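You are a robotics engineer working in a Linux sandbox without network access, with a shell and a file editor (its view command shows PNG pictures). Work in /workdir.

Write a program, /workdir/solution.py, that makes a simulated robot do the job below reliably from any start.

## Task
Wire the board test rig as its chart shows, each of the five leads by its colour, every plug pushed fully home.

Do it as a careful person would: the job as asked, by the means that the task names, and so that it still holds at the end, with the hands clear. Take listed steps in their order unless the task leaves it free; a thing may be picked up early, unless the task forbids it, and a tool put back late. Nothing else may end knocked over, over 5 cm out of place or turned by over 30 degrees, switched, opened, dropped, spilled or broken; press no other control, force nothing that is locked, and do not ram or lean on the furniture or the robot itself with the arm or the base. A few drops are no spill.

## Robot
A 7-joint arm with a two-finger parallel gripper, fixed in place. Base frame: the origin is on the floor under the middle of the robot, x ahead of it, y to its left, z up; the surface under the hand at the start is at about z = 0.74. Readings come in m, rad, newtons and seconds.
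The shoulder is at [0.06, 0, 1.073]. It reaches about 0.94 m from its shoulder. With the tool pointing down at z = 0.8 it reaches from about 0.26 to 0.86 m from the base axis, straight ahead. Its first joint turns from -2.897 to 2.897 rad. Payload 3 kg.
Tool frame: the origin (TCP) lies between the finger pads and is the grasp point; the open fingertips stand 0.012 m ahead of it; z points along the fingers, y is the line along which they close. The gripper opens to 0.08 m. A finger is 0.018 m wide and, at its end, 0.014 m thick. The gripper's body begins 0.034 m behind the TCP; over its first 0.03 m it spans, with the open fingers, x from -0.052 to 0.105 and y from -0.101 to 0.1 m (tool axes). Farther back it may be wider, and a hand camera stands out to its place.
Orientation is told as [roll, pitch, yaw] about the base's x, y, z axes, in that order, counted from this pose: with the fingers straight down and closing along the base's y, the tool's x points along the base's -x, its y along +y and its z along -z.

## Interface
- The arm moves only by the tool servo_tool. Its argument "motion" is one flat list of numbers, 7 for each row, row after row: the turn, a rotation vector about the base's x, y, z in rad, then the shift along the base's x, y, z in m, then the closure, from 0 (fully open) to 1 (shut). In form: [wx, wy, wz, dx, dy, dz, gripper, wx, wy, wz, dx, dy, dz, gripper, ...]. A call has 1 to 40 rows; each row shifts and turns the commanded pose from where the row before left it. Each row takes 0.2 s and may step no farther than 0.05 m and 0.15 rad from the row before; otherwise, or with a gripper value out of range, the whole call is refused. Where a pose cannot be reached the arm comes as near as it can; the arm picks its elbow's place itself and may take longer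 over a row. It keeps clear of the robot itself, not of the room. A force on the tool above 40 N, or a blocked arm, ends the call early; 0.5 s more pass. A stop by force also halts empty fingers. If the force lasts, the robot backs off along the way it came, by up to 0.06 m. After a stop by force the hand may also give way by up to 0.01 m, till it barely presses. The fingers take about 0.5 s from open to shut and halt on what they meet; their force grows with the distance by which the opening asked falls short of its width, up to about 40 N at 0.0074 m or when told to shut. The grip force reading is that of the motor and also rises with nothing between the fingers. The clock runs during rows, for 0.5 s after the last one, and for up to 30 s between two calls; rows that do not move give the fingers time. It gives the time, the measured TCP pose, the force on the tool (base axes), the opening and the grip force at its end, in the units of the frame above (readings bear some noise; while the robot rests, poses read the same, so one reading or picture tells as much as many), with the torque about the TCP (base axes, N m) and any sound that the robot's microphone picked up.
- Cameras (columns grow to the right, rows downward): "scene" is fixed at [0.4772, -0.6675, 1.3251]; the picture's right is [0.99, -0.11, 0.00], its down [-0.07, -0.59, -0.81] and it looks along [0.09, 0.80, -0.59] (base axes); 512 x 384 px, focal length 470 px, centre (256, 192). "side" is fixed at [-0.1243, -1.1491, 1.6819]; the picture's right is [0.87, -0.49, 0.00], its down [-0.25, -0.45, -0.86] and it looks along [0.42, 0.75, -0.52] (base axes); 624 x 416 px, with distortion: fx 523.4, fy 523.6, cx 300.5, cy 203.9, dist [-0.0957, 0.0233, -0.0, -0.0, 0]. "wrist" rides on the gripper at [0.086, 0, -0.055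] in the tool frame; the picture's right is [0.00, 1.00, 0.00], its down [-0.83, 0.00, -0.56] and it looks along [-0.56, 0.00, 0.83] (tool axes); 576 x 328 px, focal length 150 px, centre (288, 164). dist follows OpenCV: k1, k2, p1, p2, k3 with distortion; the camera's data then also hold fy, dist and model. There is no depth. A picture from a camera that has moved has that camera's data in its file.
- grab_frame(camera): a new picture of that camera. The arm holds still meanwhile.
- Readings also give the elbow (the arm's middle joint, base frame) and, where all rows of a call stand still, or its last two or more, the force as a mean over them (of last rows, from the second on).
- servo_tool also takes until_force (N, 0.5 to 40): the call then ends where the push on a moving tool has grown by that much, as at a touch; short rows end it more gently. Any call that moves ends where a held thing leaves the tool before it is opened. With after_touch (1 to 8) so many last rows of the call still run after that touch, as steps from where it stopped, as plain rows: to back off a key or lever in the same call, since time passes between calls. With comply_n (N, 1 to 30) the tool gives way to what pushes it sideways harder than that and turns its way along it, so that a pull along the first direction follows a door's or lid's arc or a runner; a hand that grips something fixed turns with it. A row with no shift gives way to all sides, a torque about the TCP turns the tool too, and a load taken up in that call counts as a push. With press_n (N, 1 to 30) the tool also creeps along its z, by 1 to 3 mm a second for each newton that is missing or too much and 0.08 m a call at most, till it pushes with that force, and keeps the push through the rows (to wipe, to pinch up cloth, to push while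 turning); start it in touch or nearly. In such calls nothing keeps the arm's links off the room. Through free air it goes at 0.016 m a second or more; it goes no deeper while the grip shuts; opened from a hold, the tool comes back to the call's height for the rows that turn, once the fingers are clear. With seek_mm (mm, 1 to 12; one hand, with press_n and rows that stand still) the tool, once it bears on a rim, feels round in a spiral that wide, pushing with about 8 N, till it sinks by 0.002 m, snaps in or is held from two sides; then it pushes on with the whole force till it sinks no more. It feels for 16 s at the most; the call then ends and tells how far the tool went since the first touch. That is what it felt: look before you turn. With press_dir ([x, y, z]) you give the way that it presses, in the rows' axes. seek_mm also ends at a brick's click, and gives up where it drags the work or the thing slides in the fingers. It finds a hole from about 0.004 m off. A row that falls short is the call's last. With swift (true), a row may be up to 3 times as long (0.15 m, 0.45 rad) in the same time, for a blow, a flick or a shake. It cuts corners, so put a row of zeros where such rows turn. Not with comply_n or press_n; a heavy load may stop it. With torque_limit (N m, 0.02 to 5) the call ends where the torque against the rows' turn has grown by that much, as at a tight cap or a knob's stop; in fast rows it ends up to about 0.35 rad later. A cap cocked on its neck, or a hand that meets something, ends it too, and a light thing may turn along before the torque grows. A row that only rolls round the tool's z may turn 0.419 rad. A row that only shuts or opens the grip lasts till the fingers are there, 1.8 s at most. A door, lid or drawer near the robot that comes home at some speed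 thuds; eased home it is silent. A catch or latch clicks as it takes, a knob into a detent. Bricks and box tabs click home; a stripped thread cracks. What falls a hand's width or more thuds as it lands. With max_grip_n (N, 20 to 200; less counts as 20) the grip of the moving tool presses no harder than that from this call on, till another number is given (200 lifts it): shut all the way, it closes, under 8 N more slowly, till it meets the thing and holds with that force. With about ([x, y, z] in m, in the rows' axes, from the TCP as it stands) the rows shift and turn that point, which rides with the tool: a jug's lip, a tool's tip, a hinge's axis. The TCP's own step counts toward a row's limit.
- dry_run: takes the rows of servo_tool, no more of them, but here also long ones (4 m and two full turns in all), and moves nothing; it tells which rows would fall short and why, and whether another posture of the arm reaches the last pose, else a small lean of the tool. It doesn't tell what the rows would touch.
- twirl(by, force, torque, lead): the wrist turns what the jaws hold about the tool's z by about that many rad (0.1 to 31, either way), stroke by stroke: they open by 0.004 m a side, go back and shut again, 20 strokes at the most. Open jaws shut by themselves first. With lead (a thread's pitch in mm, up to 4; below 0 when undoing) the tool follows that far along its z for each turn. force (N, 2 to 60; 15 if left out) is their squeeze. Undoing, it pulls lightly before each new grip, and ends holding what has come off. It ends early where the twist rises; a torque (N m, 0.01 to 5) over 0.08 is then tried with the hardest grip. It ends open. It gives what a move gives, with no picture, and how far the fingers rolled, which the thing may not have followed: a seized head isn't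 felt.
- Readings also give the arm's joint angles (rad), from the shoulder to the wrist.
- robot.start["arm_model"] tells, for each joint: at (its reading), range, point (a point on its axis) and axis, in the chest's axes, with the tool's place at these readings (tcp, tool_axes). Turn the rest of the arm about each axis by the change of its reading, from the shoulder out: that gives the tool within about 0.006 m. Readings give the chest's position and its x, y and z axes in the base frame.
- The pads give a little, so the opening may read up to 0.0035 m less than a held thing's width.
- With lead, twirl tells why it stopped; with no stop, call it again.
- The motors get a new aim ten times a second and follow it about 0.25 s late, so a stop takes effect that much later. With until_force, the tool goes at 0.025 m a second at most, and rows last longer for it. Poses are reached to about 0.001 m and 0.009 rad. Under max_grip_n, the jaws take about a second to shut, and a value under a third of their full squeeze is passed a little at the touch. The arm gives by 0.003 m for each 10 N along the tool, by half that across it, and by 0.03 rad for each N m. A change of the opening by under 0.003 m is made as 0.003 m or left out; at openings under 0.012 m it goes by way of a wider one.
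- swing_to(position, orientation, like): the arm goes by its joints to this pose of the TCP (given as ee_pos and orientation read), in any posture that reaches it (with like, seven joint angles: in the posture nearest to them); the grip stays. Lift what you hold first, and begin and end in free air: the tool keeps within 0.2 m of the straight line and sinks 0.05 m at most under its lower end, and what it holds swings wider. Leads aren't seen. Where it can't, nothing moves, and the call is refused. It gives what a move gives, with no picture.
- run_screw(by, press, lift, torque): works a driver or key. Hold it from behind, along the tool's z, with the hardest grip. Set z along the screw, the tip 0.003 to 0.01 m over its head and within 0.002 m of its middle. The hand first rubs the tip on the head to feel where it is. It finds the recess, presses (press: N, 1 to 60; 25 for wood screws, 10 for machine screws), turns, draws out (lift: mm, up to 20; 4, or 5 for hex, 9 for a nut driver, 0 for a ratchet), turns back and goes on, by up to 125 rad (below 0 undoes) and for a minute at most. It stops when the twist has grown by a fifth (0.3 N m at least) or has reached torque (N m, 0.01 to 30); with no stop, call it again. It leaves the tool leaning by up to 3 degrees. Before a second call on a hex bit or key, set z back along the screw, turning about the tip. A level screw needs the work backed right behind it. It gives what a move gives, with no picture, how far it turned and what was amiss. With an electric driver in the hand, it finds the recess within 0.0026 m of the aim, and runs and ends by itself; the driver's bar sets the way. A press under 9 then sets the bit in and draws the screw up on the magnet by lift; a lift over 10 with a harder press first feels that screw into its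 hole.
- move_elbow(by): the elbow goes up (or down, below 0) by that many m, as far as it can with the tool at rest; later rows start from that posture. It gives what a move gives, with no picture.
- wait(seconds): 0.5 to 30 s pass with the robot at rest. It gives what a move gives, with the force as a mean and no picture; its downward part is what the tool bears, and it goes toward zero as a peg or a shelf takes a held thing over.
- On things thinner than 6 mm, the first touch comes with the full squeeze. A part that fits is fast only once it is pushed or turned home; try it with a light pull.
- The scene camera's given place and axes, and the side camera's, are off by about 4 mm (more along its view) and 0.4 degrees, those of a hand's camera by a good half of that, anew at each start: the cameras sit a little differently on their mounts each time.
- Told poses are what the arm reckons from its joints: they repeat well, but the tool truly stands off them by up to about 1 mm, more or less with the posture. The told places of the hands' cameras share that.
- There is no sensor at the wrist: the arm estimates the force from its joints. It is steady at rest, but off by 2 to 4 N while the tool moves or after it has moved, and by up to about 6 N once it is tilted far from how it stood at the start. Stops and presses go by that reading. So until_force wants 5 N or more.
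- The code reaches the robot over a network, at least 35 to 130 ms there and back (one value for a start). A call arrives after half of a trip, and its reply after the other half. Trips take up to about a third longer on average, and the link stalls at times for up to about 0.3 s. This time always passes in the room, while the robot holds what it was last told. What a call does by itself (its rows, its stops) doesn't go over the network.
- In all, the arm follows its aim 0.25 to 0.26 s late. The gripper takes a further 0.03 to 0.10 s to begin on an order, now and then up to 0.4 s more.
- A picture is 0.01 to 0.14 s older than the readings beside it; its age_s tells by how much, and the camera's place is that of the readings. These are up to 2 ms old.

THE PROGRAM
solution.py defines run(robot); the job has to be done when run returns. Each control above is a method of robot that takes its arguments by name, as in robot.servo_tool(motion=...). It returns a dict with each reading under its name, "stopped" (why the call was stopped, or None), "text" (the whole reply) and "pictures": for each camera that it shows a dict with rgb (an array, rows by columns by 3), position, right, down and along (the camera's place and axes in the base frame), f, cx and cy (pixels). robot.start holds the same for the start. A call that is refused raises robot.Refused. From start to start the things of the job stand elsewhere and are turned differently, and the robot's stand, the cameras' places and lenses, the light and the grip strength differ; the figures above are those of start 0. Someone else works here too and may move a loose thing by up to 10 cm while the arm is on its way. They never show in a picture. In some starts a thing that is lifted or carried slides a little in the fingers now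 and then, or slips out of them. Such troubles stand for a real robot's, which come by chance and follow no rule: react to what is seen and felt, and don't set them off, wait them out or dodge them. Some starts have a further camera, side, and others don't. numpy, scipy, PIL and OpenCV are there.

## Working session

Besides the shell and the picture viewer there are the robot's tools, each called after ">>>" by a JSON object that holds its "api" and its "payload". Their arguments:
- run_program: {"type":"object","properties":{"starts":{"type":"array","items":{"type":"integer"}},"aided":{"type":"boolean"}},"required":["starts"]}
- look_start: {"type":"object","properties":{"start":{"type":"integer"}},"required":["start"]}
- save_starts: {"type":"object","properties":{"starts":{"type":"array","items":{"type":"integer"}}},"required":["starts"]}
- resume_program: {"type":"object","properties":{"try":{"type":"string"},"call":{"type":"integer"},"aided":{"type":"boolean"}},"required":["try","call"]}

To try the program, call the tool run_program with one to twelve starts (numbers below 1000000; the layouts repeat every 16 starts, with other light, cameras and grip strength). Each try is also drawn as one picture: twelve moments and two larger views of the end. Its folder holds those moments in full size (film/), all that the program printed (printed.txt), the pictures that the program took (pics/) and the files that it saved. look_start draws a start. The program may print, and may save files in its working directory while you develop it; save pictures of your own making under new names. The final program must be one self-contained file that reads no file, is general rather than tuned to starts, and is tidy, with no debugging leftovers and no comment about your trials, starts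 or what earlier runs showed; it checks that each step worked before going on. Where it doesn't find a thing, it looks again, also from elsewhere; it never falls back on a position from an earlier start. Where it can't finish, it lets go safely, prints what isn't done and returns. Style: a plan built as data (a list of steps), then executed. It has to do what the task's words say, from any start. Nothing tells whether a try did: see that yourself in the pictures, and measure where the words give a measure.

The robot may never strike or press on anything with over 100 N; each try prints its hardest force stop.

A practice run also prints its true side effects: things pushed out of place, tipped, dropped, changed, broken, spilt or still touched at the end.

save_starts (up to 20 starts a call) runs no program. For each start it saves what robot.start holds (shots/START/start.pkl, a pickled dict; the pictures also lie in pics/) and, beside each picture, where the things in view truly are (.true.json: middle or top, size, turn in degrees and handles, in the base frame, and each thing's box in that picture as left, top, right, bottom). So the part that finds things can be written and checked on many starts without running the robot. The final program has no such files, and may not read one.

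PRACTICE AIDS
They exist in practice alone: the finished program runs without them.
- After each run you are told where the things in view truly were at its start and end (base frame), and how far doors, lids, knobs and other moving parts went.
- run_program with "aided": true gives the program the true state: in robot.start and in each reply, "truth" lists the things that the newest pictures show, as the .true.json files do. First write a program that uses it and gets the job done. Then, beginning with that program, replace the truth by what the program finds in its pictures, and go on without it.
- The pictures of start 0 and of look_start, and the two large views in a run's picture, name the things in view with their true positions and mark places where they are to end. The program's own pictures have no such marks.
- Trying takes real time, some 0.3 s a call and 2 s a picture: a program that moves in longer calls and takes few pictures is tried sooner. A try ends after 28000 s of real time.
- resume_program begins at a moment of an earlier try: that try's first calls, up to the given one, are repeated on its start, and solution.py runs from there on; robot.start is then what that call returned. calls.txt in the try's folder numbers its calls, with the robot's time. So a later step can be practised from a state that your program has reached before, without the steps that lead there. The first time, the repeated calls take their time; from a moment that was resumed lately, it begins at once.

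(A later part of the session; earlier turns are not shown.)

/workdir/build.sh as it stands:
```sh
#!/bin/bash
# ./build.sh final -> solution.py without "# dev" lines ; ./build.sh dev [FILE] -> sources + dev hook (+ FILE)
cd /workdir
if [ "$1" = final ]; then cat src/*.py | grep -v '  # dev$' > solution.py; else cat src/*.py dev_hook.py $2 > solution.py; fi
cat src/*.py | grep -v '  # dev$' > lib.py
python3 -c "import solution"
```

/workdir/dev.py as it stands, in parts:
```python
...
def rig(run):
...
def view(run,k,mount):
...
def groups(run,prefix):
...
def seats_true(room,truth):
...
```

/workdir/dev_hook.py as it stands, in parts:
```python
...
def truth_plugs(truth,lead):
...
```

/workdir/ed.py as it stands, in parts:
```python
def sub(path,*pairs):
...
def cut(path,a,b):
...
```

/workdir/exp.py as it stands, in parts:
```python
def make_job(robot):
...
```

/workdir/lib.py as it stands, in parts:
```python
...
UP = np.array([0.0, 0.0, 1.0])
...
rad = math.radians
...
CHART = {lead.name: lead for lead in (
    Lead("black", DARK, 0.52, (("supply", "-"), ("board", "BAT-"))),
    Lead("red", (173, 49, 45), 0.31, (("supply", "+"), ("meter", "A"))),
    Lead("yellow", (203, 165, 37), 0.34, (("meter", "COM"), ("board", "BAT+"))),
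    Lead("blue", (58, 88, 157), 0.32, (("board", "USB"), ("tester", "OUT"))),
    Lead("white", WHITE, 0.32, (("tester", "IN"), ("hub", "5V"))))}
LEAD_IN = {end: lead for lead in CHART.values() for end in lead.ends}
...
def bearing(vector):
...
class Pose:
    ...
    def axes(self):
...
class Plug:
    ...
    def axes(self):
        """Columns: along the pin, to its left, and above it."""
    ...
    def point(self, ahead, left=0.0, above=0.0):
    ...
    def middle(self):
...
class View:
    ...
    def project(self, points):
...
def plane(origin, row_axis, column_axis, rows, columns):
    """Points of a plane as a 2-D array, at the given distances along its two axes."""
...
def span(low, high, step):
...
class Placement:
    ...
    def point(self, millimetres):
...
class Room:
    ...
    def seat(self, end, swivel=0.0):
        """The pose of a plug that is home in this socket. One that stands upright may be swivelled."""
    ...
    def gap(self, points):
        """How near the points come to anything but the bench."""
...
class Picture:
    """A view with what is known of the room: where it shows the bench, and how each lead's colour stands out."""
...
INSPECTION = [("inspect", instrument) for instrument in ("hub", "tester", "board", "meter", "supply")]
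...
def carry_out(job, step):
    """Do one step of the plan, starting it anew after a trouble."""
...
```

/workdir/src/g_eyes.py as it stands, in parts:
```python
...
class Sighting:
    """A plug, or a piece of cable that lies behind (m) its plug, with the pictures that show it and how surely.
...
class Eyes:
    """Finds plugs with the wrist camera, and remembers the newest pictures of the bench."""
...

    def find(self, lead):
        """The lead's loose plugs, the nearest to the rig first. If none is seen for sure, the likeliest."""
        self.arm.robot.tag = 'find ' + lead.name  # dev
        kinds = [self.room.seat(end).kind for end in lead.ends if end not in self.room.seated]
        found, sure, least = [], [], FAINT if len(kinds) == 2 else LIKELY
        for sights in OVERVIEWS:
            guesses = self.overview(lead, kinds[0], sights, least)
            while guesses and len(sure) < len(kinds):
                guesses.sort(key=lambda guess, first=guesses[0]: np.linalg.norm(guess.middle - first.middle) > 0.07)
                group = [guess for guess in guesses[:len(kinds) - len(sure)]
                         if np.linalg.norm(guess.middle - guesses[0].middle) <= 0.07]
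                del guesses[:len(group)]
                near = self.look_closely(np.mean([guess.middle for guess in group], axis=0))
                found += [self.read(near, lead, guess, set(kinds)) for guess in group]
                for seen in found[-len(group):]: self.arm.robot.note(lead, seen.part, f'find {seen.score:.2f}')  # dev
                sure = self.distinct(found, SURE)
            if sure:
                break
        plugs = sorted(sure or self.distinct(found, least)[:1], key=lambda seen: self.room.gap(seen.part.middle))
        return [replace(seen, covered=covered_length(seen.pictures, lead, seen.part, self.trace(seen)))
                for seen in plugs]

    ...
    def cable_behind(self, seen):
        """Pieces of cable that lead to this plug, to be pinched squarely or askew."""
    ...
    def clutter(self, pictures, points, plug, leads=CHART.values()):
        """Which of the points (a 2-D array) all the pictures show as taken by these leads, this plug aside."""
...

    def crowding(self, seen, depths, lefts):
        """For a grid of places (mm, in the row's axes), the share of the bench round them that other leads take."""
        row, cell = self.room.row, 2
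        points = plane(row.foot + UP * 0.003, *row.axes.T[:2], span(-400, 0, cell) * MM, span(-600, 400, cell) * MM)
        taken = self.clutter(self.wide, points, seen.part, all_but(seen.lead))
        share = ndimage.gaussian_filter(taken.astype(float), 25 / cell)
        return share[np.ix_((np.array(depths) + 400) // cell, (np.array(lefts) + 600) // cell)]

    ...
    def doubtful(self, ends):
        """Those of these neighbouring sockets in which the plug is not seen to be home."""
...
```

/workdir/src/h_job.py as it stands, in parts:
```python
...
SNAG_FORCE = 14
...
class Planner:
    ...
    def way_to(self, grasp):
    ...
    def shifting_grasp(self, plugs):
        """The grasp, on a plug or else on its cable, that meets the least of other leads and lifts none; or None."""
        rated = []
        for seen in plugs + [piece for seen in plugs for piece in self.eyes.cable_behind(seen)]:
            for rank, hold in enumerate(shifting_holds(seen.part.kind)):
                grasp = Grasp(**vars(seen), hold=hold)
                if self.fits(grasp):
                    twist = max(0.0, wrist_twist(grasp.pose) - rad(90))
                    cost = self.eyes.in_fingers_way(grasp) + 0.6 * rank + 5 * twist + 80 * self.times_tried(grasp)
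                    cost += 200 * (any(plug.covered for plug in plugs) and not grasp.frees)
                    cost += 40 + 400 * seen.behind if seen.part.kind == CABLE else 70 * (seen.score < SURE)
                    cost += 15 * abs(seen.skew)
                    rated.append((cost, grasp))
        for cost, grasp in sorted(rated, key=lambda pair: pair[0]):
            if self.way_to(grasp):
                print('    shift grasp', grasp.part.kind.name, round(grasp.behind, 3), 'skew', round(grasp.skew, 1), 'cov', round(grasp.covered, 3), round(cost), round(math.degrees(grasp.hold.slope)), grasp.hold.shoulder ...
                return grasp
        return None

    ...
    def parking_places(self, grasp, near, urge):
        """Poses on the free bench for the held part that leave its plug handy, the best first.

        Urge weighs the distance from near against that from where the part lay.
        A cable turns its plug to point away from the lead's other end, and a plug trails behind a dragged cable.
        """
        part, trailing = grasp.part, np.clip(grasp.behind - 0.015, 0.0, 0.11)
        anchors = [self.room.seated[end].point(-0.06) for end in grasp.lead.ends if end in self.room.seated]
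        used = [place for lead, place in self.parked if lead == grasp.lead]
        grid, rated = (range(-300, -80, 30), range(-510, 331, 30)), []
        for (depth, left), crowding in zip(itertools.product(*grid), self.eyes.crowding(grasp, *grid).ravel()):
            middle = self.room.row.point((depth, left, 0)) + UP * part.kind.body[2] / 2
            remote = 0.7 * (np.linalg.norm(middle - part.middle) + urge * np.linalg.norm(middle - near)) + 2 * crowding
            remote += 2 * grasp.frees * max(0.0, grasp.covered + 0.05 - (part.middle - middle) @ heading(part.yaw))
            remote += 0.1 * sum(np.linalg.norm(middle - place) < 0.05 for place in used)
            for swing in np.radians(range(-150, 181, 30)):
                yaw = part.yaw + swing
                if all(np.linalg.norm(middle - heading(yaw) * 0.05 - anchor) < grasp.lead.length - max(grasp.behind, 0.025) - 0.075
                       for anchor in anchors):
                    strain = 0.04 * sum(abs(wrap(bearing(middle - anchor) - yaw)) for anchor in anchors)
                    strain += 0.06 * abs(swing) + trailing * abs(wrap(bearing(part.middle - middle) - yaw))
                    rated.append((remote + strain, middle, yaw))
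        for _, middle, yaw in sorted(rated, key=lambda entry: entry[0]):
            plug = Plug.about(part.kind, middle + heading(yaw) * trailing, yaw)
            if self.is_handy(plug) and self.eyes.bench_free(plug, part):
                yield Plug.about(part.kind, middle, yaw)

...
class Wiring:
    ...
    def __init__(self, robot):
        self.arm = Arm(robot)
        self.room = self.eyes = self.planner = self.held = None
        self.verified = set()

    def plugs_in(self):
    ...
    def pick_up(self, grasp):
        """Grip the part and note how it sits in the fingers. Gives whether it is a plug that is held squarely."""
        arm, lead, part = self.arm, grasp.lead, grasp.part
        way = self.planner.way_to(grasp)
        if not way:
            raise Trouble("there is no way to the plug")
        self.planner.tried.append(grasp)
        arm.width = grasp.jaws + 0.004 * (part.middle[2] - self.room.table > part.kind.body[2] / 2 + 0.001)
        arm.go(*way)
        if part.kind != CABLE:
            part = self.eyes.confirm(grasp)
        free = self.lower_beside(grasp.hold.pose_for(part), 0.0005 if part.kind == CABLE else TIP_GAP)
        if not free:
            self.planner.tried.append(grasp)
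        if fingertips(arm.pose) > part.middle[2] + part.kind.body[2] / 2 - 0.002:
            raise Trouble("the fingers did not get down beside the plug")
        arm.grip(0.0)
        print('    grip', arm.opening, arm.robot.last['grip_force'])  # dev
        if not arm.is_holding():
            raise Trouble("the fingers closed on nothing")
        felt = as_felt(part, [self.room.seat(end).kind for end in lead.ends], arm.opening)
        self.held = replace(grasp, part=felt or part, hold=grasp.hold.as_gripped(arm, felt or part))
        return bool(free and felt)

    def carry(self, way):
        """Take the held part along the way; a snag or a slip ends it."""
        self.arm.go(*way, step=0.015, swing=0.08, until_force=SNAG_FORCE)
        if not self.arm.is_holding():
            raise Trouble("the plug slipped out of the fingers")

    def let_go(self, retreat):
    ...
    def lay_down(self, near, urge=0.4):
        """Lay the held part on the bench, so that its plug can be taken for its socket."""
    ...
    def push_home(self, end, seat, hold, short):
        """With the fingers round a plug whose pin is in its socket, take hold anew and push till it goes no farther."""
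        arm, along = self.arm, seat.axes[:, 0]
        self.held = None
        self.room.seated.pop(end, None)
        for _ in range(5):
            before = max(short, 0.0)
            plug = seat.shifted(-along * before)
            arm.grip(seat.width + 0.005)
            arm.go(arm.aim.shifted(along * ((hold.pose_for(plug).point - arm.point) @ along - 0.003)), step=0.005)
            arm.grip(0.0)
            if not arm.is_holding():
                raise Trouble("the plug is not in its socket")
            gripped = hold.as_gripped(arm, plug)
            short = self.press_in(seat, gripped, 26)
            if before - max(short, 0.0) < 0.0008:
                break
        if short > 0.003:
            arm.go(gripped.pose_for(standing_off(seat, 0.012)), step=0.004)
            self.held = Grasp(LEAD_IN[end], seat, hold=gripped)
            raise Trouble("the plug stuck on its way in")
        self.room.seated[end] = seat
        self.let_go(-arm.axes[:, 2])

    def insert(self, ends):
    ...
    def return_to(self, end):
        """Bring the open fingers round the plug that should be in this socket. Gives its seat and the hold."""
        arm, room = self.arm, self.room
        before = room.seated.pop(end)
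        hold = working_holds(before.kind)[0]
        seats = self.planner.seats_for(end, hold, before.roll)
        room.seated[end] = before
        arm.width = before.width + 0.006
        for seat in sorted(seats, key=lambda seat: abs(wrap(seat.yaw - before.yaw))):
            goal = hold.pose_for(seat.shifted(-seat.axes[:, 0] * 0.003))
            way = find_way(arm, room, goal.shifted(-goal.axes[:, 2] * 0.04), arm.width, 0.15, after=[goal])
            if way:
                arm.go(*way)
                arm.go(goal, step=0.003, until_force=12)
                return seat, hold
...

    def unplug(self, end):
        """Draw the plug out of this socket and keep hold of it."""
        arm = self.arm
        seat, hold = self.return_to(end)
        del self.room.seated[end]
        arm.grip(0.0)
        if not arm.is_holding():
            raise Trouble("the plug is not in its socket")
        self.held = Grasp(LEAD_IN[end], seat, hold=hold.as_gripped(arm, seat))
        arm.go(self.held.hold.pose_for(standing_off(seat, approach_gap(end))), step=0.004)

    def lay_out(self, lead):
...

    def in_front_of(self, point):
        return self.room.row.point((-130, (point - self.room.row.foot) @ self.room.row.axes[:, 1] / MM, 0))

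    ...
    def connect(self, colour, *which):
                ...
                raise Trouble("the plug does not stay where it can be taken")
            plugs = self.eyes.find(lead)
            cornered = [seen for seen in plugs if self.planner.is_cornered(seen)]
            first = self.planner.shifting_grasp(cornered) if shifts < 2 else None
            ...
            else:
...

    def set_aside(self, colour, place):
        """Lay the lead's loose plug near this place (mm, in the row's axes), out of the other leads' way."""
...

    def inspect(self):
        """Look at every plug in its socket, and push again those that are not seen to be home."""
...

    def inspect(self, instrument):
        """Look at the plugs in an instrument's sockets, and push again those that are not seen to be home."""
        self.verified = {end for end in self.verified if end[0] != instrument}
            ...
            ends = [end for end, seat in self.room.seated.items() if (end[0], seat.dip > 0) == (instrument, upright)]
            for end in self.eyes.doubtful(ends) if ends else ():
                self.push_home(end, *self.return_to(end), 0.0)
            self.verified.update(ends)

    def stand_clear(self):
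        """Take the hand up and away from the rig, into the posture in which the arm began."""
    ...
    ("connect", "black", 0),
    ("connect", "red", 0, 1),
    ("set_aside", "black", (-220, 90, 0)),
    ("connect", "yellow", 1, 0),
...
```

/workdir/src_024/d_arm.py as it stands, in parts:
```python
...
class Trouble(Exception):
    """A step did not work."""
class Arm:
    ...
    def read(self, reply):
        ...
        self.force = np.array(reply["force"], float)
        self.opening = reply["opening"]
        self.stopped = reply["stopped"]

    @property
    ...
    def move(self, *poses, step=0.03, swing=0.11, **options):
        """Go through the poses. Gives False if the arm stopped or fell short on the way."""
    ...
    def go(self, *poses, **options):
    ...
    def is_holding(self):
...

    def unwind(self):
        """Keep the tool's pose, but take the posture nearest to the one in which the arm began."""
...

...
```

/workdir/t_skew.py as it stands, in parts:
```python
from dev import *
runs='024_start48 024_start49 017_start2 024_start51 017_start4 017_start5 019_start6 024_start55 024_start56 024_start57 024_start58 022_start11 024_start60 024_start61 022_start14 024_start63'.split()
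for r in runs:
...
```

```bash
cd /workdir && python3 - <<'E'
from ed import *
sub('src/d_arm.py',
('''        self.opening = reply["opening"]
''','''        self.opening = reply["opening"]
        self.shoulder_turn = reply["joint angles"][0]
'''),
('''    def unwind(self):''','''    def is_wound_up(self):
        """Whether the shoulder has turned far from where the hand is."""
        return abs(self.shoulder_turn - bearing(self.point)) > 1.1

    def unwind(self):'''))
sub('src/g_eyes.py',
('''    def crowding(self, seen''','''    def is_fenced_in(self, seen):
        """Whether a finished lead hangs between the part and the open bench, where the fingers would hook it."""
        leads = [lead for lead in CHART.values() if all(end in self.room.seated for end in lead.ends)]
        foot = np.array([*seen.part.middle[:2], self.room.table])
        points = plane(foot, -self.room.row.axes[:, 0], UP, span(0.0, 0.14, 0.0015), span(0.02, 0.11, 0.0015))
        return bool(leads) and self.clutter(seen.pictures, points, seen.part, leads).sum() > 1

    def crowding(self, seen'''))
sub('src/h_job.py',
('''            if self.way_to(grasp):
                print('    shift''','''            if not self.eyes.is_fenced_in(grasp) and self.way_to(grasp):
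                print('    shift'''),
('remote += 0.1 * sum(','remote += 0.2 * sum('),
('''        self.verified = set()
''','''        self.verified, self.strained = set(), set()
'''),
('''        self.arm.go(*way, step=0.015, swing=0.08, until_force=SNAG_FORCE)
        if not self.arm.is_holding():
            raise Trouble("the plug slipped out of the fingers")
''','''        arm = self.arm
        arrived = arm.move(*way, step=0.015, swing=0.08, until_force=SNAG_FORCE)
        if not arm.is_holding():
            raise Trouble("the plug slipped out of the fingers")
        if not arrived:
            near = [end for end, seat in self.room.seated.items() if np.linalg.norm(seat.middle - arm.point) < 0.15]
            self.strained.update([*near, *self.held.lead.ends] if arm.stopped else ())
            raise Trouble("the lead snagged" if arm.stopped else "the arm fell short of its goal")
'''),
('''            if not arm.is_holding():
                raise Trouble("the plug is not in its socket")
            gripped''','''            if not arm.is_holding():
                self.strained.update(LEAD_IN[end].ends)
                raise Trouble("the plug is not in its socket")
            gripped'''),
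('''        self.room.seated[end] = seat
        self.let_go(-arm.axes[:, 2])''','''        self.room.seated[end] = seat
        self.strained.discard(end)
        self.let_go(-arm.axes[:, 2])'''),
('arm.width = before.width + 0.006','arm.width = before.width + 0.005'),
('''            plugs = self.eyes.find(lead)
            cornered''','''            plugs = self.find(lead)
            cornered'''),
('''    def in_front_of(self, point):''','''    def find(self, lead):
        if self.arm.is_wound_up():
            self.stand_clear()
        return self.eyes.find(lead)

    def shift_loose_plug(self, lead, is_astray, place, urge):
        """While the one loose plug of a lead is astray, lay it near this place (mm, in the row's axes)."""
        for _ in range(3 if sum(end in self.room.seated for end in lead.ends) == 1 else 0):
            grasp = self.planner.shifting_grasp([seen for seen in self.find(lead) if is_astray(seen.part.middle)])
            if not grasp:
                break
            self.pick_up(grasp)
            self.lay_down(self.room.row.point(place), urge)

    def in_front_of(self, point):'''))
cut('src/h_job.py','    def set_aside(self','    def inspect(self')
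sub('src/h_job.py',
('    def inspect(self','''    def draw_out(self, colour, place):
        """Take the lead's loose plug away from the instruments' fronts, where other leads are going to hang."""
        self.shift_loose_plug(CHART[colour], lambda point: self.room.gap(point) < 0.07, place, urge=0.8)

    def set_aside(self, colour, place):
        """Lay the lead's loose plug near this place, out of the other leads' way."""
        near = self.room.row.point(place)
        self.shift_loose_plug(CHART[colour], lambda point: np.linalg.norm(point - near) > 0.13, place, urge=2.5)

    def inspect(self'''),
('''sockets, and push again those that are not seen to be home."""''','''sockets. Push again those that were pulled at or are not seen home."""'''),
('''            for end in self.eyes.doubtful(ends) if ends else ():
                self.push_home''','''            doubtful = self.eyes.doubtful(ends) if ends else []
            for end in [end for end in ends if end in doubtful or end in self.strained]:
                self.strained.discard(end)
                self.push_home'''),
('''    ("connect", "red", 0, 1),
''','''    ("draw_out", "black", (-130, -50, 0)),
    ("connect", "red", 0, 1),
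'''))
E
./build.sh dev; cat > t_fence.py <<'E'
from dev import *
import sys
def test(run,name,idx):
    room,mount=rig(run); ks=[g for n,g in groups(run,'find') if n==name][idx]
    vs=[view(run,k,mount) for k in ks]; lead=CHART[name]
    for v in vs: room.seated.update({e:s[1] for e,s in seats_true(room,v.d['truth']).items()})
    pics=[Picture(v,room) for v in vs[4:7]]; eyes=Eyes(None,room)
    t=min(truth_plugs(vs[5].d['truth'],lead),key=lambda t:np.linalg.norm(vs[5].project(t.middle)-vs[5].middle))
    seen=Sighting(lead,t,pics,0.9)
    P=[seen]+[p for p in eyes.cable_behind(seen) if not p.skew]
    print(run,name,idx,len(room.seated),' '.join(f"{((p.part.middle-room.row.foot)@room.row.axes*1000).round().astype(int)[:2].tolist()}{'F' if eyes.is_fenced_in(p) else ''}".replace(' ','') for p in P))
test('024_start57','black',2); test('025_start73','black',2); test('025_start73','black',6); test('024_start63','white',0); test('024_start63','white',1); test('025_start79','white',0);test('025_start79','white',1); test('024_start56','black',1); test('024_start49','black',2)
E
python3 t_fence.py
```

```text
024_start57 black 2 3 [-30,-28] [-47,6] [-53,14] [-57,23] [-62,32] [-67,41] [-72,49] [-77,58] [-82,67] [-88,74] [-94,82]F [-100,90]F [-106,96]F
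025_start73 black 2 3 [-31,-3] [-36,26] [-38,35] [-39,43] [-42,52] [-44,62] [-46,72] [-48,82] [-49,91]F [-50,100]F [-52,109]F [-54,119]FTraceback (most recent call last):
  File "<stdin>", line 71, in <module>
  File "/workdir/ed.py", line 4, in sub
    assert s.count(a)==1,(path,a,s.count(a))
           ^^^^^^^^^^^^^
AssertionError: ('src/h_job.py', '    def inspect(self', 2)
Traceback (most recent call last):
  File "/workdir/t_fence.py", line 12, in <module>
    test('024_start57','black',2); test('025_start73','black',2); test('025_start73','black',6); test('024_start63','white',0); test('024_start63','white',1); test('025_start79','white',0);test('025_start79','white',1); test('024_start56','black',1); test('024_start49','black',2)
                                                                  ~~~~^^^^^^^^^^^^^^^^^^^^^^^^^
  File "/workdir/t_fence.py", line 4, in test
    room,mount=rig(run); ks=[g for n,g in groups(run,'find') if n==name][idx]
                            ~~~~~~~~~~~~~~~~~~~~~~~~~~~~~~~~~~~~~~~~~~~~^^^^^
IndexError: list index out of range
```

```bash
cd /workdir && cat ed.py; grep -n "def inspect" -B3 -A3 src/h_job.py
```

```text
def sub(path,*pairs):
    s=open(path).read()
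    for a,b in pairs:
        assert s.count(a)==1,(path,a,s.count(a))
        s=s.replace(a,b)
    open(path,'w').write(s)
def cut(path,a,b):
    s=open(path).read(); i=s.index(a); j=s.index(b,i) if b else len(s); return s[i:j]
511-            self.pick_up(grasp)
512-            self.lay_down(near, urge=2.5)
513-
514:    def inspect(self):
515-        """Look at every plug in its socket, and push again those that are not seen to be home."""
516-        self.verified.clear()
517-        faces = {}
--
522-                self.push_home(end, *self.return_to(end), 0.0)
523-            self.verified.update(ends)
524-
525:    def inspect(self, instrument):
526-        """Look at the plugs in an instrument's sockets, and push again those that are not seen to be home."""
527-        self.verified = {end for end in self.verified if end[0] != instrument}
528-        for upright in (False, True):
```

```bash
cd /workdir && python3 - <<'E'
from ed import *
sub('src/h_job.py',(cut('src/h_job.py','    def set_aside(self','    def inspect(self, instrument'),''))
sub('src/h_job.py',
('    def inspect(self','''    def draw_out(self, colour, place):
        """Take the lead's loose plug away from the instruments' fronts, where other leads are going to hang."""
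        self.shift_loose_plug(CHART[colour], lambda point: self.room.gap(point) < 0.07, place, urge=0.8)

    def set_aside(self, colour, place):
        """Lay the lead's loose plug near this place, out of the other leads' way."""
        near = self.room.row.point(place)
        self.shift_loose_plug(CHART[colour], lambda point: np.linalg.norm(point - near) > 0.13, place, urge=2.5)

    def inspect(self'''),
('''sockets, and push again those that are not seen to be home."""''','''sockets. Push again those that were pulled at or are not seen home."""'''),
('''            for end in self.eyes.doubtful(ends) if ends else ():
                self.push_home''','''            doubtful = self.eyes.doubtful(ends) if ends else []
            for end in [end for end in ends if end in doubtful or end in self.strained]:
                self.strained.discard(end)
                self.push_home'''),
('''    ("connect", "red", 0, 1),
''','''    ("draw_out", "black", (-130, -50, 0)),
    ("connect", "red", 0, 1),
'''))
E
./build.sh dev; sed -i "s/^test('024_start57.*/test('025_start73','black',3); test('024_start63','white',0); test('025_start79','white',0); test('024_start56','black',1); test('024_start49','black',2)/" t_fence.py; python3 t_fence.py; grep -c "def " src/h_job.py; grep "def " src/h_job.py | awk '{print $2}' | sed 's/(.*//' | sort | uniq -d; tail -3 runs/025_start73/calls.txt
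```

```text
025_start73 black 3 9 [-43,-4] [-47,25] [-48,35] [-49,44] [-52,54] [-53,64] [-56,73] [-58,83]F [-59,93]F [-60,103]F [-61,112]F [-64,122]F [-67,132]F [-71,141]F
024_start63 white 0 6 [-140,-262] [-156,-290] [-161,-298] [-166,-307] [-172,-315] [-178,-323] [-183,-332] [-188,-340] [-194,-348] [-198,-357] [-204,-365] [-209,-374] [-214,-382] [-217,-392]
025_start79 white 0 7 [-133,-277] [-145,-312] [-148,-322] [-152,-331] [-155,-340] [-158,-350] [-160,-359] [-162,-369] [-165,-379] [-168,-388] [-171,-398] [-174,-407] [-178,-416]
024_start56 black 1 3 [15,188] [-14,188] [-24,188] [-33,188] [-43,190] [-52,193] [-61,198] [-68,205] [-73,214] [-76,223] [-75,232] [-71,241] [-64,245] [-54,245]
024_start49 black 2 3 [-44,-13] [-53,15]F [-55,25]F [-60,34]F [-62,43]F [-65,53]F [-68,62]F [-69,72]F [-69,81]F [-72,90]F [-75,100] [-77,109] [-79,119] [-84,128]
53
__init__
carry
2855 3422.8 s dry_run
2856 3427.4 s servo_tool
2857 3429.1 s swing_to
```

```bash
cd /workdir && (python3 mkres.py 025_start73; cat <<'E'
def run(robot):
    job=make_job(robot); room=job.room
    for e in LEAD_IN: room.seated[e]=room.seat(e, rad(45) if e[1]=='COM' else 0.0)
    job.strained={('meter','A'),('meter','COM'),('supply','+'),('board','BAT+'),('board','BAT-'),('supply','-'),('tester','OUT')}
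    for step in INSPECTION+[('stand_clear',)]: carry_out(job,step)
    print(sorted(job.verified),'\n.'+' '*2500+'.')
E
) > exp.py && ./build.sh dev exp.py
```

```text
(no output)
```

>>> {"api": "resume_program", "payload": {"try": "025_start73", "call": 2857, "aided": true}}

```text
start 73: the program ran to its end; ended at 3649 s after 153 calls; force stops 1, the hardest at 47 N; side effects: none; picture: runs/026_start73/film.png
truly, at the start (base frame, m): red test lead middle [0.56, 0.336, 0.744]; red banana plug middle [0.523, 0.244, 0.746], turned 162.0 degrees; red banana plug middle [0.491, 0.281, 0.746], turned 117.0 degrees; yellow test lead middle [0.482, -0.093, 0.743]; yellow banana plug middle [0.482, 0.012, 0.746], turned -11.0 degrees; yellow banana plug middle [0.523, 0.003, 0.746], turned -11.0 degrees; black test lead middle [0.605, 0.244, 0.743]; black banana plug middle [0.581, 0.096, 0.746], turned 174.0 degrees; black banana plug middle [0.623, 0.092, 0.746], turned 179.0 degrees; white usb lead middle [0.51, -0.247, 0.742]; white wide usb plug middle [0.509, -0.15, 0.744], turned -12.0 degrees; white small usb plug middle [0.55, -0.159, 0.744], turned -12.0 degrees; blue usb lead middle [0.655, -0.328, 0.742]; blue wide usb plug middle [0.608, -0.239, 0.744], turned 19.0 degrees; blue small usb plug middle [0.648, -0.226, 0.744], turned 19.0 degrees
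truly, at the end (base frame, m): red test lead middle [0.647, 0.223, 0.771]; red banana plug middle [0.683, 0.169, 0.787], turned 172.0 degrees; red banana plug middle [0.684, 0.252, 0.766], turned 161.0 degrees; yellow test lead middle [0.735, 0.088, 0.834]; yellow banana plug middle [0.683, 0.14, 0.787], turned -136.0 degrees; yellow banana plug middle [0.691, 0.028, 0.779], turned 89.0 degrees; black test lead middle [0.645, 0.151, 0.782]; black banana plug middle [0.684, 0.328, 0.766], turned -88.0 degrees; black banana plug middle [0.691, -0.01, 0.779], turned 88.0 degrees; white usb lead middle [0.591, -0.261, 0.747]; white wide usb plug middle [0.673, -0.285, 0.754], turned -90.0 degrees; white small usb plug middle [0.672, -0.207, 0.753], turned -90.0 degrees; blue usb lead middle [0.586, -0.128, 0.747]; blue wide usb plug middle [0.673, -0.163, 0.753], turned -90.0 degrees; blue small usb plug middle [0.662, -0.062, 0.753], turned -90.0 degrees
                                                                                                                                                                                                                                                                                                                                                                                                                                                                                                                                                                                                                                                                                                                                                                                                                                                                                                                                                                                                                                                                                                                                                                                                                                                                                                                                                                                                                                                                                      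                                                                                                                                                                                                                                                                                                                                                                                                                                                                                                                                                                                                                                                                                                                                                                                                                                                                                                                                                                                                                                                                                                            .
```

```bash
cd /workdir; cut -c1-150 runs/026_start73/printed.txt | grep -v "^\.\|^  *\.$" | head -50; ./build.sh dev
```

```text
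inspect hub 3429.1
    look white n2 0.89 out 1.5
inspect tester 3439.9
    look blue n2 0.94 out 1.0
    look white n2 0.85 out 0.5
    push -0.1:11 -0.3:17 -0.4:28 | side [0.2 0.3] [4. 9.]
inspect board 3467.3
    look blue n2 0.94 out 0.5
    look black n2 0.76 out -1.0
    look yellow n2 0.92 out -0.5
    push -0.0:7 -0.1:14 -0.1:21 -0.2:28 | side [-1.2  0.3] [2. 2.]
    push -0.1:4 -0.2:12 -0.3:19 -0.4:26 | side [-1.   0.2] [3. 3.]
inspect meter 3523.5
    look red n2 0.69 out 1.5
    look yellow n2 0.93 out 0.5
    push -0.1:7 -1.8:8 -2.0:15 -2.2:22 -2.2:25 -2.3:27 | side [-0.7  0.5] [3. 1.]
    push 0.1:5 -0.1:12 -0.3:19 -0.4:25 -0.4:28 | side [-0.7  0.1] [-0.  4.]
inspect supply 3571.4
    look black n2 0.84 out -1.0
    look red n2 0.90 out -1.5
    [stop] 3591.5 stopped in row 13: the force on the tool changed by as much  [-5.3, -1.3, 2.2] [0.6628, 0.332, 0.7836]
Trouble in step ('inspect', 'supply'): stopped in row 13: the force on the tool changed by as much as was asked; the commanded pose now lies on the ro
inspect supply 3607.7
    look red n2 0.91 out -1.0
    look black n2 0.70 out -2.0
    push -0.1:8 -0.2:13 -0.3:20 -0.4:27 | side [-0.2  0.2] [-8.  6.]
stand_clear 3639.5
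[('board', 'BAT+'), ('board', 'BAT-'), ('board', 'USB'), ('hub', '5V'), ('meter', 'A'), ('meter', 'COM'), ('supply', '+'), ('supply', '-'), ('tester',
```

>>> {"api": "run_program", "payload": {"starts": [89,75,66,68,70], "aided": true}}

```text
start 89: the program ran to its end; ended at 1721 s after 1480 calls; force stops 0; side effects: none; picture: runs/027_start89/film.png
truly, at the start (base frame, m): red test lead middle [0.56, 0.336, 0.744]; red banana plug middle [0.523, 0.244, 0.746], turned 162.0 degrees; red banana plug middle [0.491, 0.281, 0.746], turned 117.0 degrees; yellow test lead middle [0.482, -0.093, 0.743]; yellow banana plug middle [0.482, 0.012, 0.746], turned -11.0 degrees; yellow banana plug middle [0.523, 0.003, 0.746], turned -11.0 degrees; black test lead middle [0.605, 0.244, 0.743]; black banana plug middle [0.581, 0.096, 0.746], turned 174.0 degrees; black banana plug middle [0.623, 0.092, 0.746], turned 179.0 degrees; white usb lead middle [0.51, -0.247, 0.742]; white wide usb plug middle [0.509, -0.15, 0.744], turned -12.0 degrees; white small usb plug middle [0.55, -0.159, 0.744], turned -12.0 degrees; blue usb lead middle [0.655, -0.328, 0.742]; blue wide usb plug middle [0.608, -0.239, 0.744], turned 19.0 degrees; blue small usb plug middle [0.648, -0.226, 0.744], turned 19.0 degrees
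truly, at the end (base frame, m): red test lead middle [0.63, 0.225, 0.815]; red banana plug middle [0.684, 0.252, 0.766], turned -90.0 degrees; red banana plug middle [0.683, 0.169, 0.787], turned 96.0 degrees; yellow test lead middle [0.733, 0.086, 0.84]; yellow banana plug middle [0.683, 0.14, 0.787], turned -136.0 degrees; yellow banana plug middle [0.691, 0.028, 0.779], turned 90.0 degrees; black test lead middle [0.651, 0.156, 0.789]; black banana plug middle [0.684, 0.328, 0.766], turned -90.0 degrees; black banana plug middle [0.691, -0.01, 0.779], turned -180.0 degrees; white usb lead middle [0.597, -0.269, 0.747]; white wide usb plug middle [0.673, -0.285, 0.754], turned -90.0 degrees; white small usb plug middle [0.672, -0.207, 0.753], turned -90.0 degrees; blue usb lead middle [0.586, -0.128, 0.747]; blue wide usb plug middle [0.673, -0.163, 0.753], turned -90.0 degrees; blue small usb plug middle [0.662, -0.062, 0.753], turned -90.0 degrees
                                                                                                                                                                                                                                                                                                                                                                                                                                                                                                                                                                                                                                                                                                                                                                                                                                                                                                                                                                                                                                                                                                                                                                                                                                                                                                                                                                                                                                                                                       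                                                                                                                                                                                                                                                                                                                                                                                                                                                                                                                                                                                                                                                                                                                                                                                                                                                                                                                                                                                                                                                                                                           .

start 75: the program ran to its end; ended at 2499 s after 2078 calls; force stops 1, the hardest at 46 N; side effects: none; picture: runs/027_start75/film.png
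truly, at the start (base frame, m): red test lead middle [0.327, 0.63, 0.743]; red banana plug middle [0.36, 0.535, 0.746], turned -149.0 degrees; red banana plug middle [0.396, 0.557, 0.746], turned -149.0 degrees; yellow test lead middle [0.538, 0.321, 0.743]; yellow banana plug middle [0.482, 0.41, 0.746], turned 21.0 degrees; yellow banana plug middle [0.521, 0.425, 0.746], turned 21.0 degrees; black test lead middle [0.365, 0.615, 0.745]; black banana plug middle [0.476, 0.515, 0.746], turned -123.0 degrees; black banana plug middle [0.499, 0.55, 0.746], turned -123.0 degrees; white usb lead middle [0.646, 0.198, 0.742]; white wide usb plug middle [0.593, 0.279, 0.744], turned 20.0 degrees; white small usb plug middle [0.633, 0.294, 0.744], turned 20.0 degrees; blue usb lead middle [0.676, 0.302, 0.742]; blue wide usb plug middle [0.599, 0.369, 0.744], turned 37.0 degrees; blue small usb plug middle [0.633, 0.394, 0.744], turned 37.0 degrees
truly, at the end (base frame, m): red test lead middle [0.417, 0.687, 0.819]; red banana plug middle [0.47, 0.638, 0.787], turned -44.0 degrees; red banana plug middle [0.411, 0.697, 0.766], turned -45.0 degrees; yellow test lead middle [0.563, 0.611, 0.846]; yellow banana plug middle [0.49, 0.617, 0.788], turned -89.0 degrees; yellow banana plug middle [0.575, 0.544, 0.779], turned 135.0 degrees; black test lead middle [0.421, 0.585, 0.773]; black banana plug middle [0.602, 0.517, 0.779], turned 138.0 degrees; black banana plug middle [0.358, 0.751, 0.766], turned -45.0 degrees; white usb lead middle [0.699, 0.273, 0.747]; white wide usb plug middle [0.783, 0.309, 0.754], turned -45.0 degrees; white small usb plug middle [0.728, 0.364, 0.753], turned -45.0 degrees; blue usb lead middle [0.613, 0.359, 0.747]; blue wide usb plug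 middle [0.697, 0.395, 0.753], turned -45.0 degrees; blue small usb plug middle [0.618, 0.46, 0.753], turned -45.0 degrees
                                                                                                                                                                                                                                                                                                                                                                                                                                                                                                                                                                                                                                                                                                                                                                                                                                                                                                                                                                                                                                                                                                                                                                                                                                                                                                                                                                                                                                                                                                                                                                                                                                                                                                                                                                                                                                                                                                                                                                                                                                                                                                                                                                                                                                                                                                                                                                     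                                                                                                                                                                                                                             .

start 66: the program ran to its end; ended at 1473 s after 1252 calls; force stops 0; side effects: none; picture: runs/027_start66/film.png
truly, at the start (base frame, m): red test lead middle [0.308, 0.487, 0.743]; red banana plug middle [0.339, 0.392, 0.746], turned -150.0 degrees; red banana plug middle [0.375, 0.413, 0.746], turned -150.0 degrees; yellow test lead middle [0.505, 0.451, 0.743]; yellow banana plug middle [0.428, 0.523, 0.746], turned 35.0 degrees; yellow banana plug middle [0.463, 0.548, 0.746], turned 35.0 degrees; black test lead middle [0.453, 0.531, 0.744]; black banana plug middle [0.509, 0.387, 0.746], turned -136.0 degrees; black banana plug middle [0.54, 0.416, 0.746], turned -137.0 degrees; white usb lead middle [0.737, 0.201, 0.742]; white wide usb plug middle [0.64, 0.207, 0.744], turned 74.0 degrees; white small usb plug middle [0.652, 0.248, 0.744], turned 74.0 degrees; blue usb lead middle [0.713, 0.344, 0.742]; blue wide usb plug middle [0.617, 0.357, 0.744], turned 80.0 degrees; blue small usb plug middle [0.624, 0.398, 0.744], turned 80.0 degrees
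truly, at the end (base frame, m): red test lead middle [0.449, 0.583, 0.778]; red banana plug middle [0.505, 0.603, 0.787], turned 135.0 degrees; red banana plug middle [0.447, 0.662, 0.766], turned -45.0 degrees; yellow test lead middle [0.599, 0.576, 0.845]; yellow banana plug middle [0.526, 0.582, 0.787], turned -90.0 degrees; yellow banana plug middle [0.61, 0.508, 0.779], turned 135.0 degrees; black test lead middle [0.483, 0.602, 0.801]; black banana plug middle [0.393, 0.715, 0.766], turned -45.0 degrees; black banana plug middle [0.637, 0.482, 0.779], turned 135.0 degrees; white usb lead middle [0.747, 0.233, 0.747]; white wide usb plug middle [0.819, 0.274, 0.754], turned -45.0 degrees; white small usb plug middle [0.763, 0.329, 0.753], turned -45.0 degrees; blue usb lead middle [0.641, 0.324, 0.746]; blue wide usb plug middle [0.732, 0.36, 0.753], turned -45.0 degrees; blue small usb plug middle [0.653, 0.424, 0.753], turned -45.0 degrees
                                                                                                                                                                                                                                                                                                                                                                                                                                                                                                                                                                                                                                                                                                                                                                                                                                                                                                                                                                                                                                                                                                                                                                                                                                                                                                                                                                                                                                                                                            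                                                                                                                                                                                                                                                                                                                                                                                                                                                                                                                                                                                                                                                                                                                                                                                                                                                                                                                                                                                                                                                                                                      .

start 68: the program ran to its end; ended at 1273 s after 1094 calls; force stops 0; side effects: none; picture: runs/027_start68/film.png
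truly, at the start (base frame, m): red test lead middle [0.222, 0.414, 0.743]; red banana plug middle [0.311, 0.369, 0.746], turned -104.0 degrees; red banana plug middle [0.322, 0.41, 0.746], turned -104.0 degrees; yellow test lead middle [0.504, 0.329, 0.743]; yellow banana plug middle [0.442, 0.376, 0.746], turned 29.0 degrees; yellow banana plug middle [0.479, 0.397, 0.746], turned 29.0 degrees; black test lead middle [0.289, 0.549, 0.742]; black banana plug middle [0.39, 0.435, 0.746], turned -130.0 degrees; black banana plug middle [0.417, 0.467, 0.746], turned -130.0 degrees; white usb lead middle [0.691, 0.204, 0.742]; white wide usb plug middle [0.596, 0.221, 0.744], turned 67.0 degrees; white small usb plug middle [0.612, 0.26, 0.744], turned 67.0 degrees; blue usb lead middle [0.611, 0.227, 0.744]; blue wide usb plug middle [0.542, 0.299, 0.744], turned 31.0 degrees; blue small usb plug middle [0.579, 0.32, 0.744], turned 31.0 degrees
truly, at the end (base frame, m): red test lead middle [0.38, 0.584, 0.776]; red banana plug middle [0.434, 0.603, 0.787], turned 136.0 degrees; red banana plug middle [0.376, 0.662, 0.766], turned -45.0 degrees; yellow test lead middle [0.48, 0.571, 0.83]; yellow banana plug middle [0.455, 0.582, 0.787], turned 179.0 degrees; yellow banana plug middle [0.539, 0.509, 0.779], turned 134.0 degrees; black test lead middle [0.421, 0.565, 0.777]; black banana plug middle [0.322, 0.715, 0.766], turned -45.0 degrees; black banana plug middle [0.567, 0.482, 0.779], turned 135.0 degrees; white usb lead middle [0.671, 0.234, 0.748]; white wide usb plug middle [0.748, 0.274, 0.754], turned -45.0 degrees; white small usb plug middle [0.693, 0.329, 0.753], turned -45.0 degrees; blue usb lead middle [0.578, 0.325, 0.747]; blue wide usb plug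 middle [0.662, 0.36, 0.753], turned -45.0 degrees; blue small usb plug middle [0.583, 0.424, 0.753], turned -44.0 degrees
                                                                                                                                                                                                                                                                                                                                                                                                                                                                                                                                                                                                                                                                                                                                                                                                                                                                                                                                                                                                                                                                                                                                                                                                                                                                                                                                                                                                                                                                                                                                                                                                                                                                                                                                                                                                                                                                                                                                                                                                                                                                                                                                                                                                                                                                                                                                                                     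                                                                                                                                                                                                                             .

start 70: the program ran to its end; ended at 2051 s after 1769 calls; force stops 0; side effects: none; picture: runs/027_start70/film.png
truly, at the start (base frame, m): red test lead middle [0.288, 0.566, 0.743]; red banana plug middle [0.32, 0.472, 0.746], turned -150.0 degrees; red banana plug middle [0.356, 0.493, 0.746], turned -150.0 degrees; yellow test lead middle [0.448, 0.185, 0.743]; yellow banana plug middle [0.382, 0.266, 0.746], turned 28.0 degrees; yellow banana plug middle [0.419, 0.286, 0.746], turned 27.0 degrees; black test lead middle [0.391, 0.584, 0.742]; black banana plug middle [0.459, 0.449, 0.746], turned -145.0 degrees; black banana plug middle [0.494, 0.473, 0.746], turned -145.0 degrees; white usb lead middle [0.664, 0.171, 0.744]; white wide usb plug middle [0.57, 0.195, 0.744], turned 64.0 degrees; white small usb plug middle [0.59, 0.232, 0.744], turned 63.0 degrees; blue usb lead middle [0.681, 0.235, 0.743]; blue wide usb plug middle [0.619, 0.317, 0.744], turned 27.0 degrees; blue small usb plug middle [0.656, 0.331, 0.744], turned 24.0 degrees
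truly, at the end (base frame, m): red test lead middle [0.415, 0.6, 0.809]; red banana plug middle [0.411, 0.626, 0.766], turned -45.0 degrees; red banana plug middle [0.47, 0.567, 0.787], turned 137.0 degrees; yellow test lead middle [0.565, 0.546, 0.836]; yellow banana plug middle [0.49, 0.547, 0.787], turned -114.0 degrees; yellow banana plug middle [0.575, 0.473, 0.779], turned 135.0 degrees; black test lead middle [0.432, 0.562, 0.79]; black banana plug middle [0.358, 0.68, 0.766], turned -45.0 degrees; black banana plug middle [0.602, 0.446, 0.779], turned 135.0 degrees; white usb lead middle [0.732, 0.196, 0.748]; white wide usb plug middle [0.783, 0.239, 0.754], turned -45.0 degrees; white small usb plug middle [0.728, 0.294, 0.753], turned -45.0 degrees; blue usb lead middle [0.623, 0.283, 0.746]; blue wide usb plug middle [0.697, 0.325, 0.753], turned -45.0 degrees; blue small usb plug middle [0.618, 0.389, 0.753], turned -45.0 degrees
                                                                                                                                                                                                                                                                                                                                                                                                                                                                                                                                                                                                                                                                                                                                                                                                                                                                                                                                                                                                                                                                                                                                                                                                                                                                                                                                                                                                                                                                                               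                                                                                                                                                                                                                                                                                                                                                                                                                                                                                                                                                                                                                                                                                                                                                                                                                                                                                                                                                                                                                                                                                                   .
```

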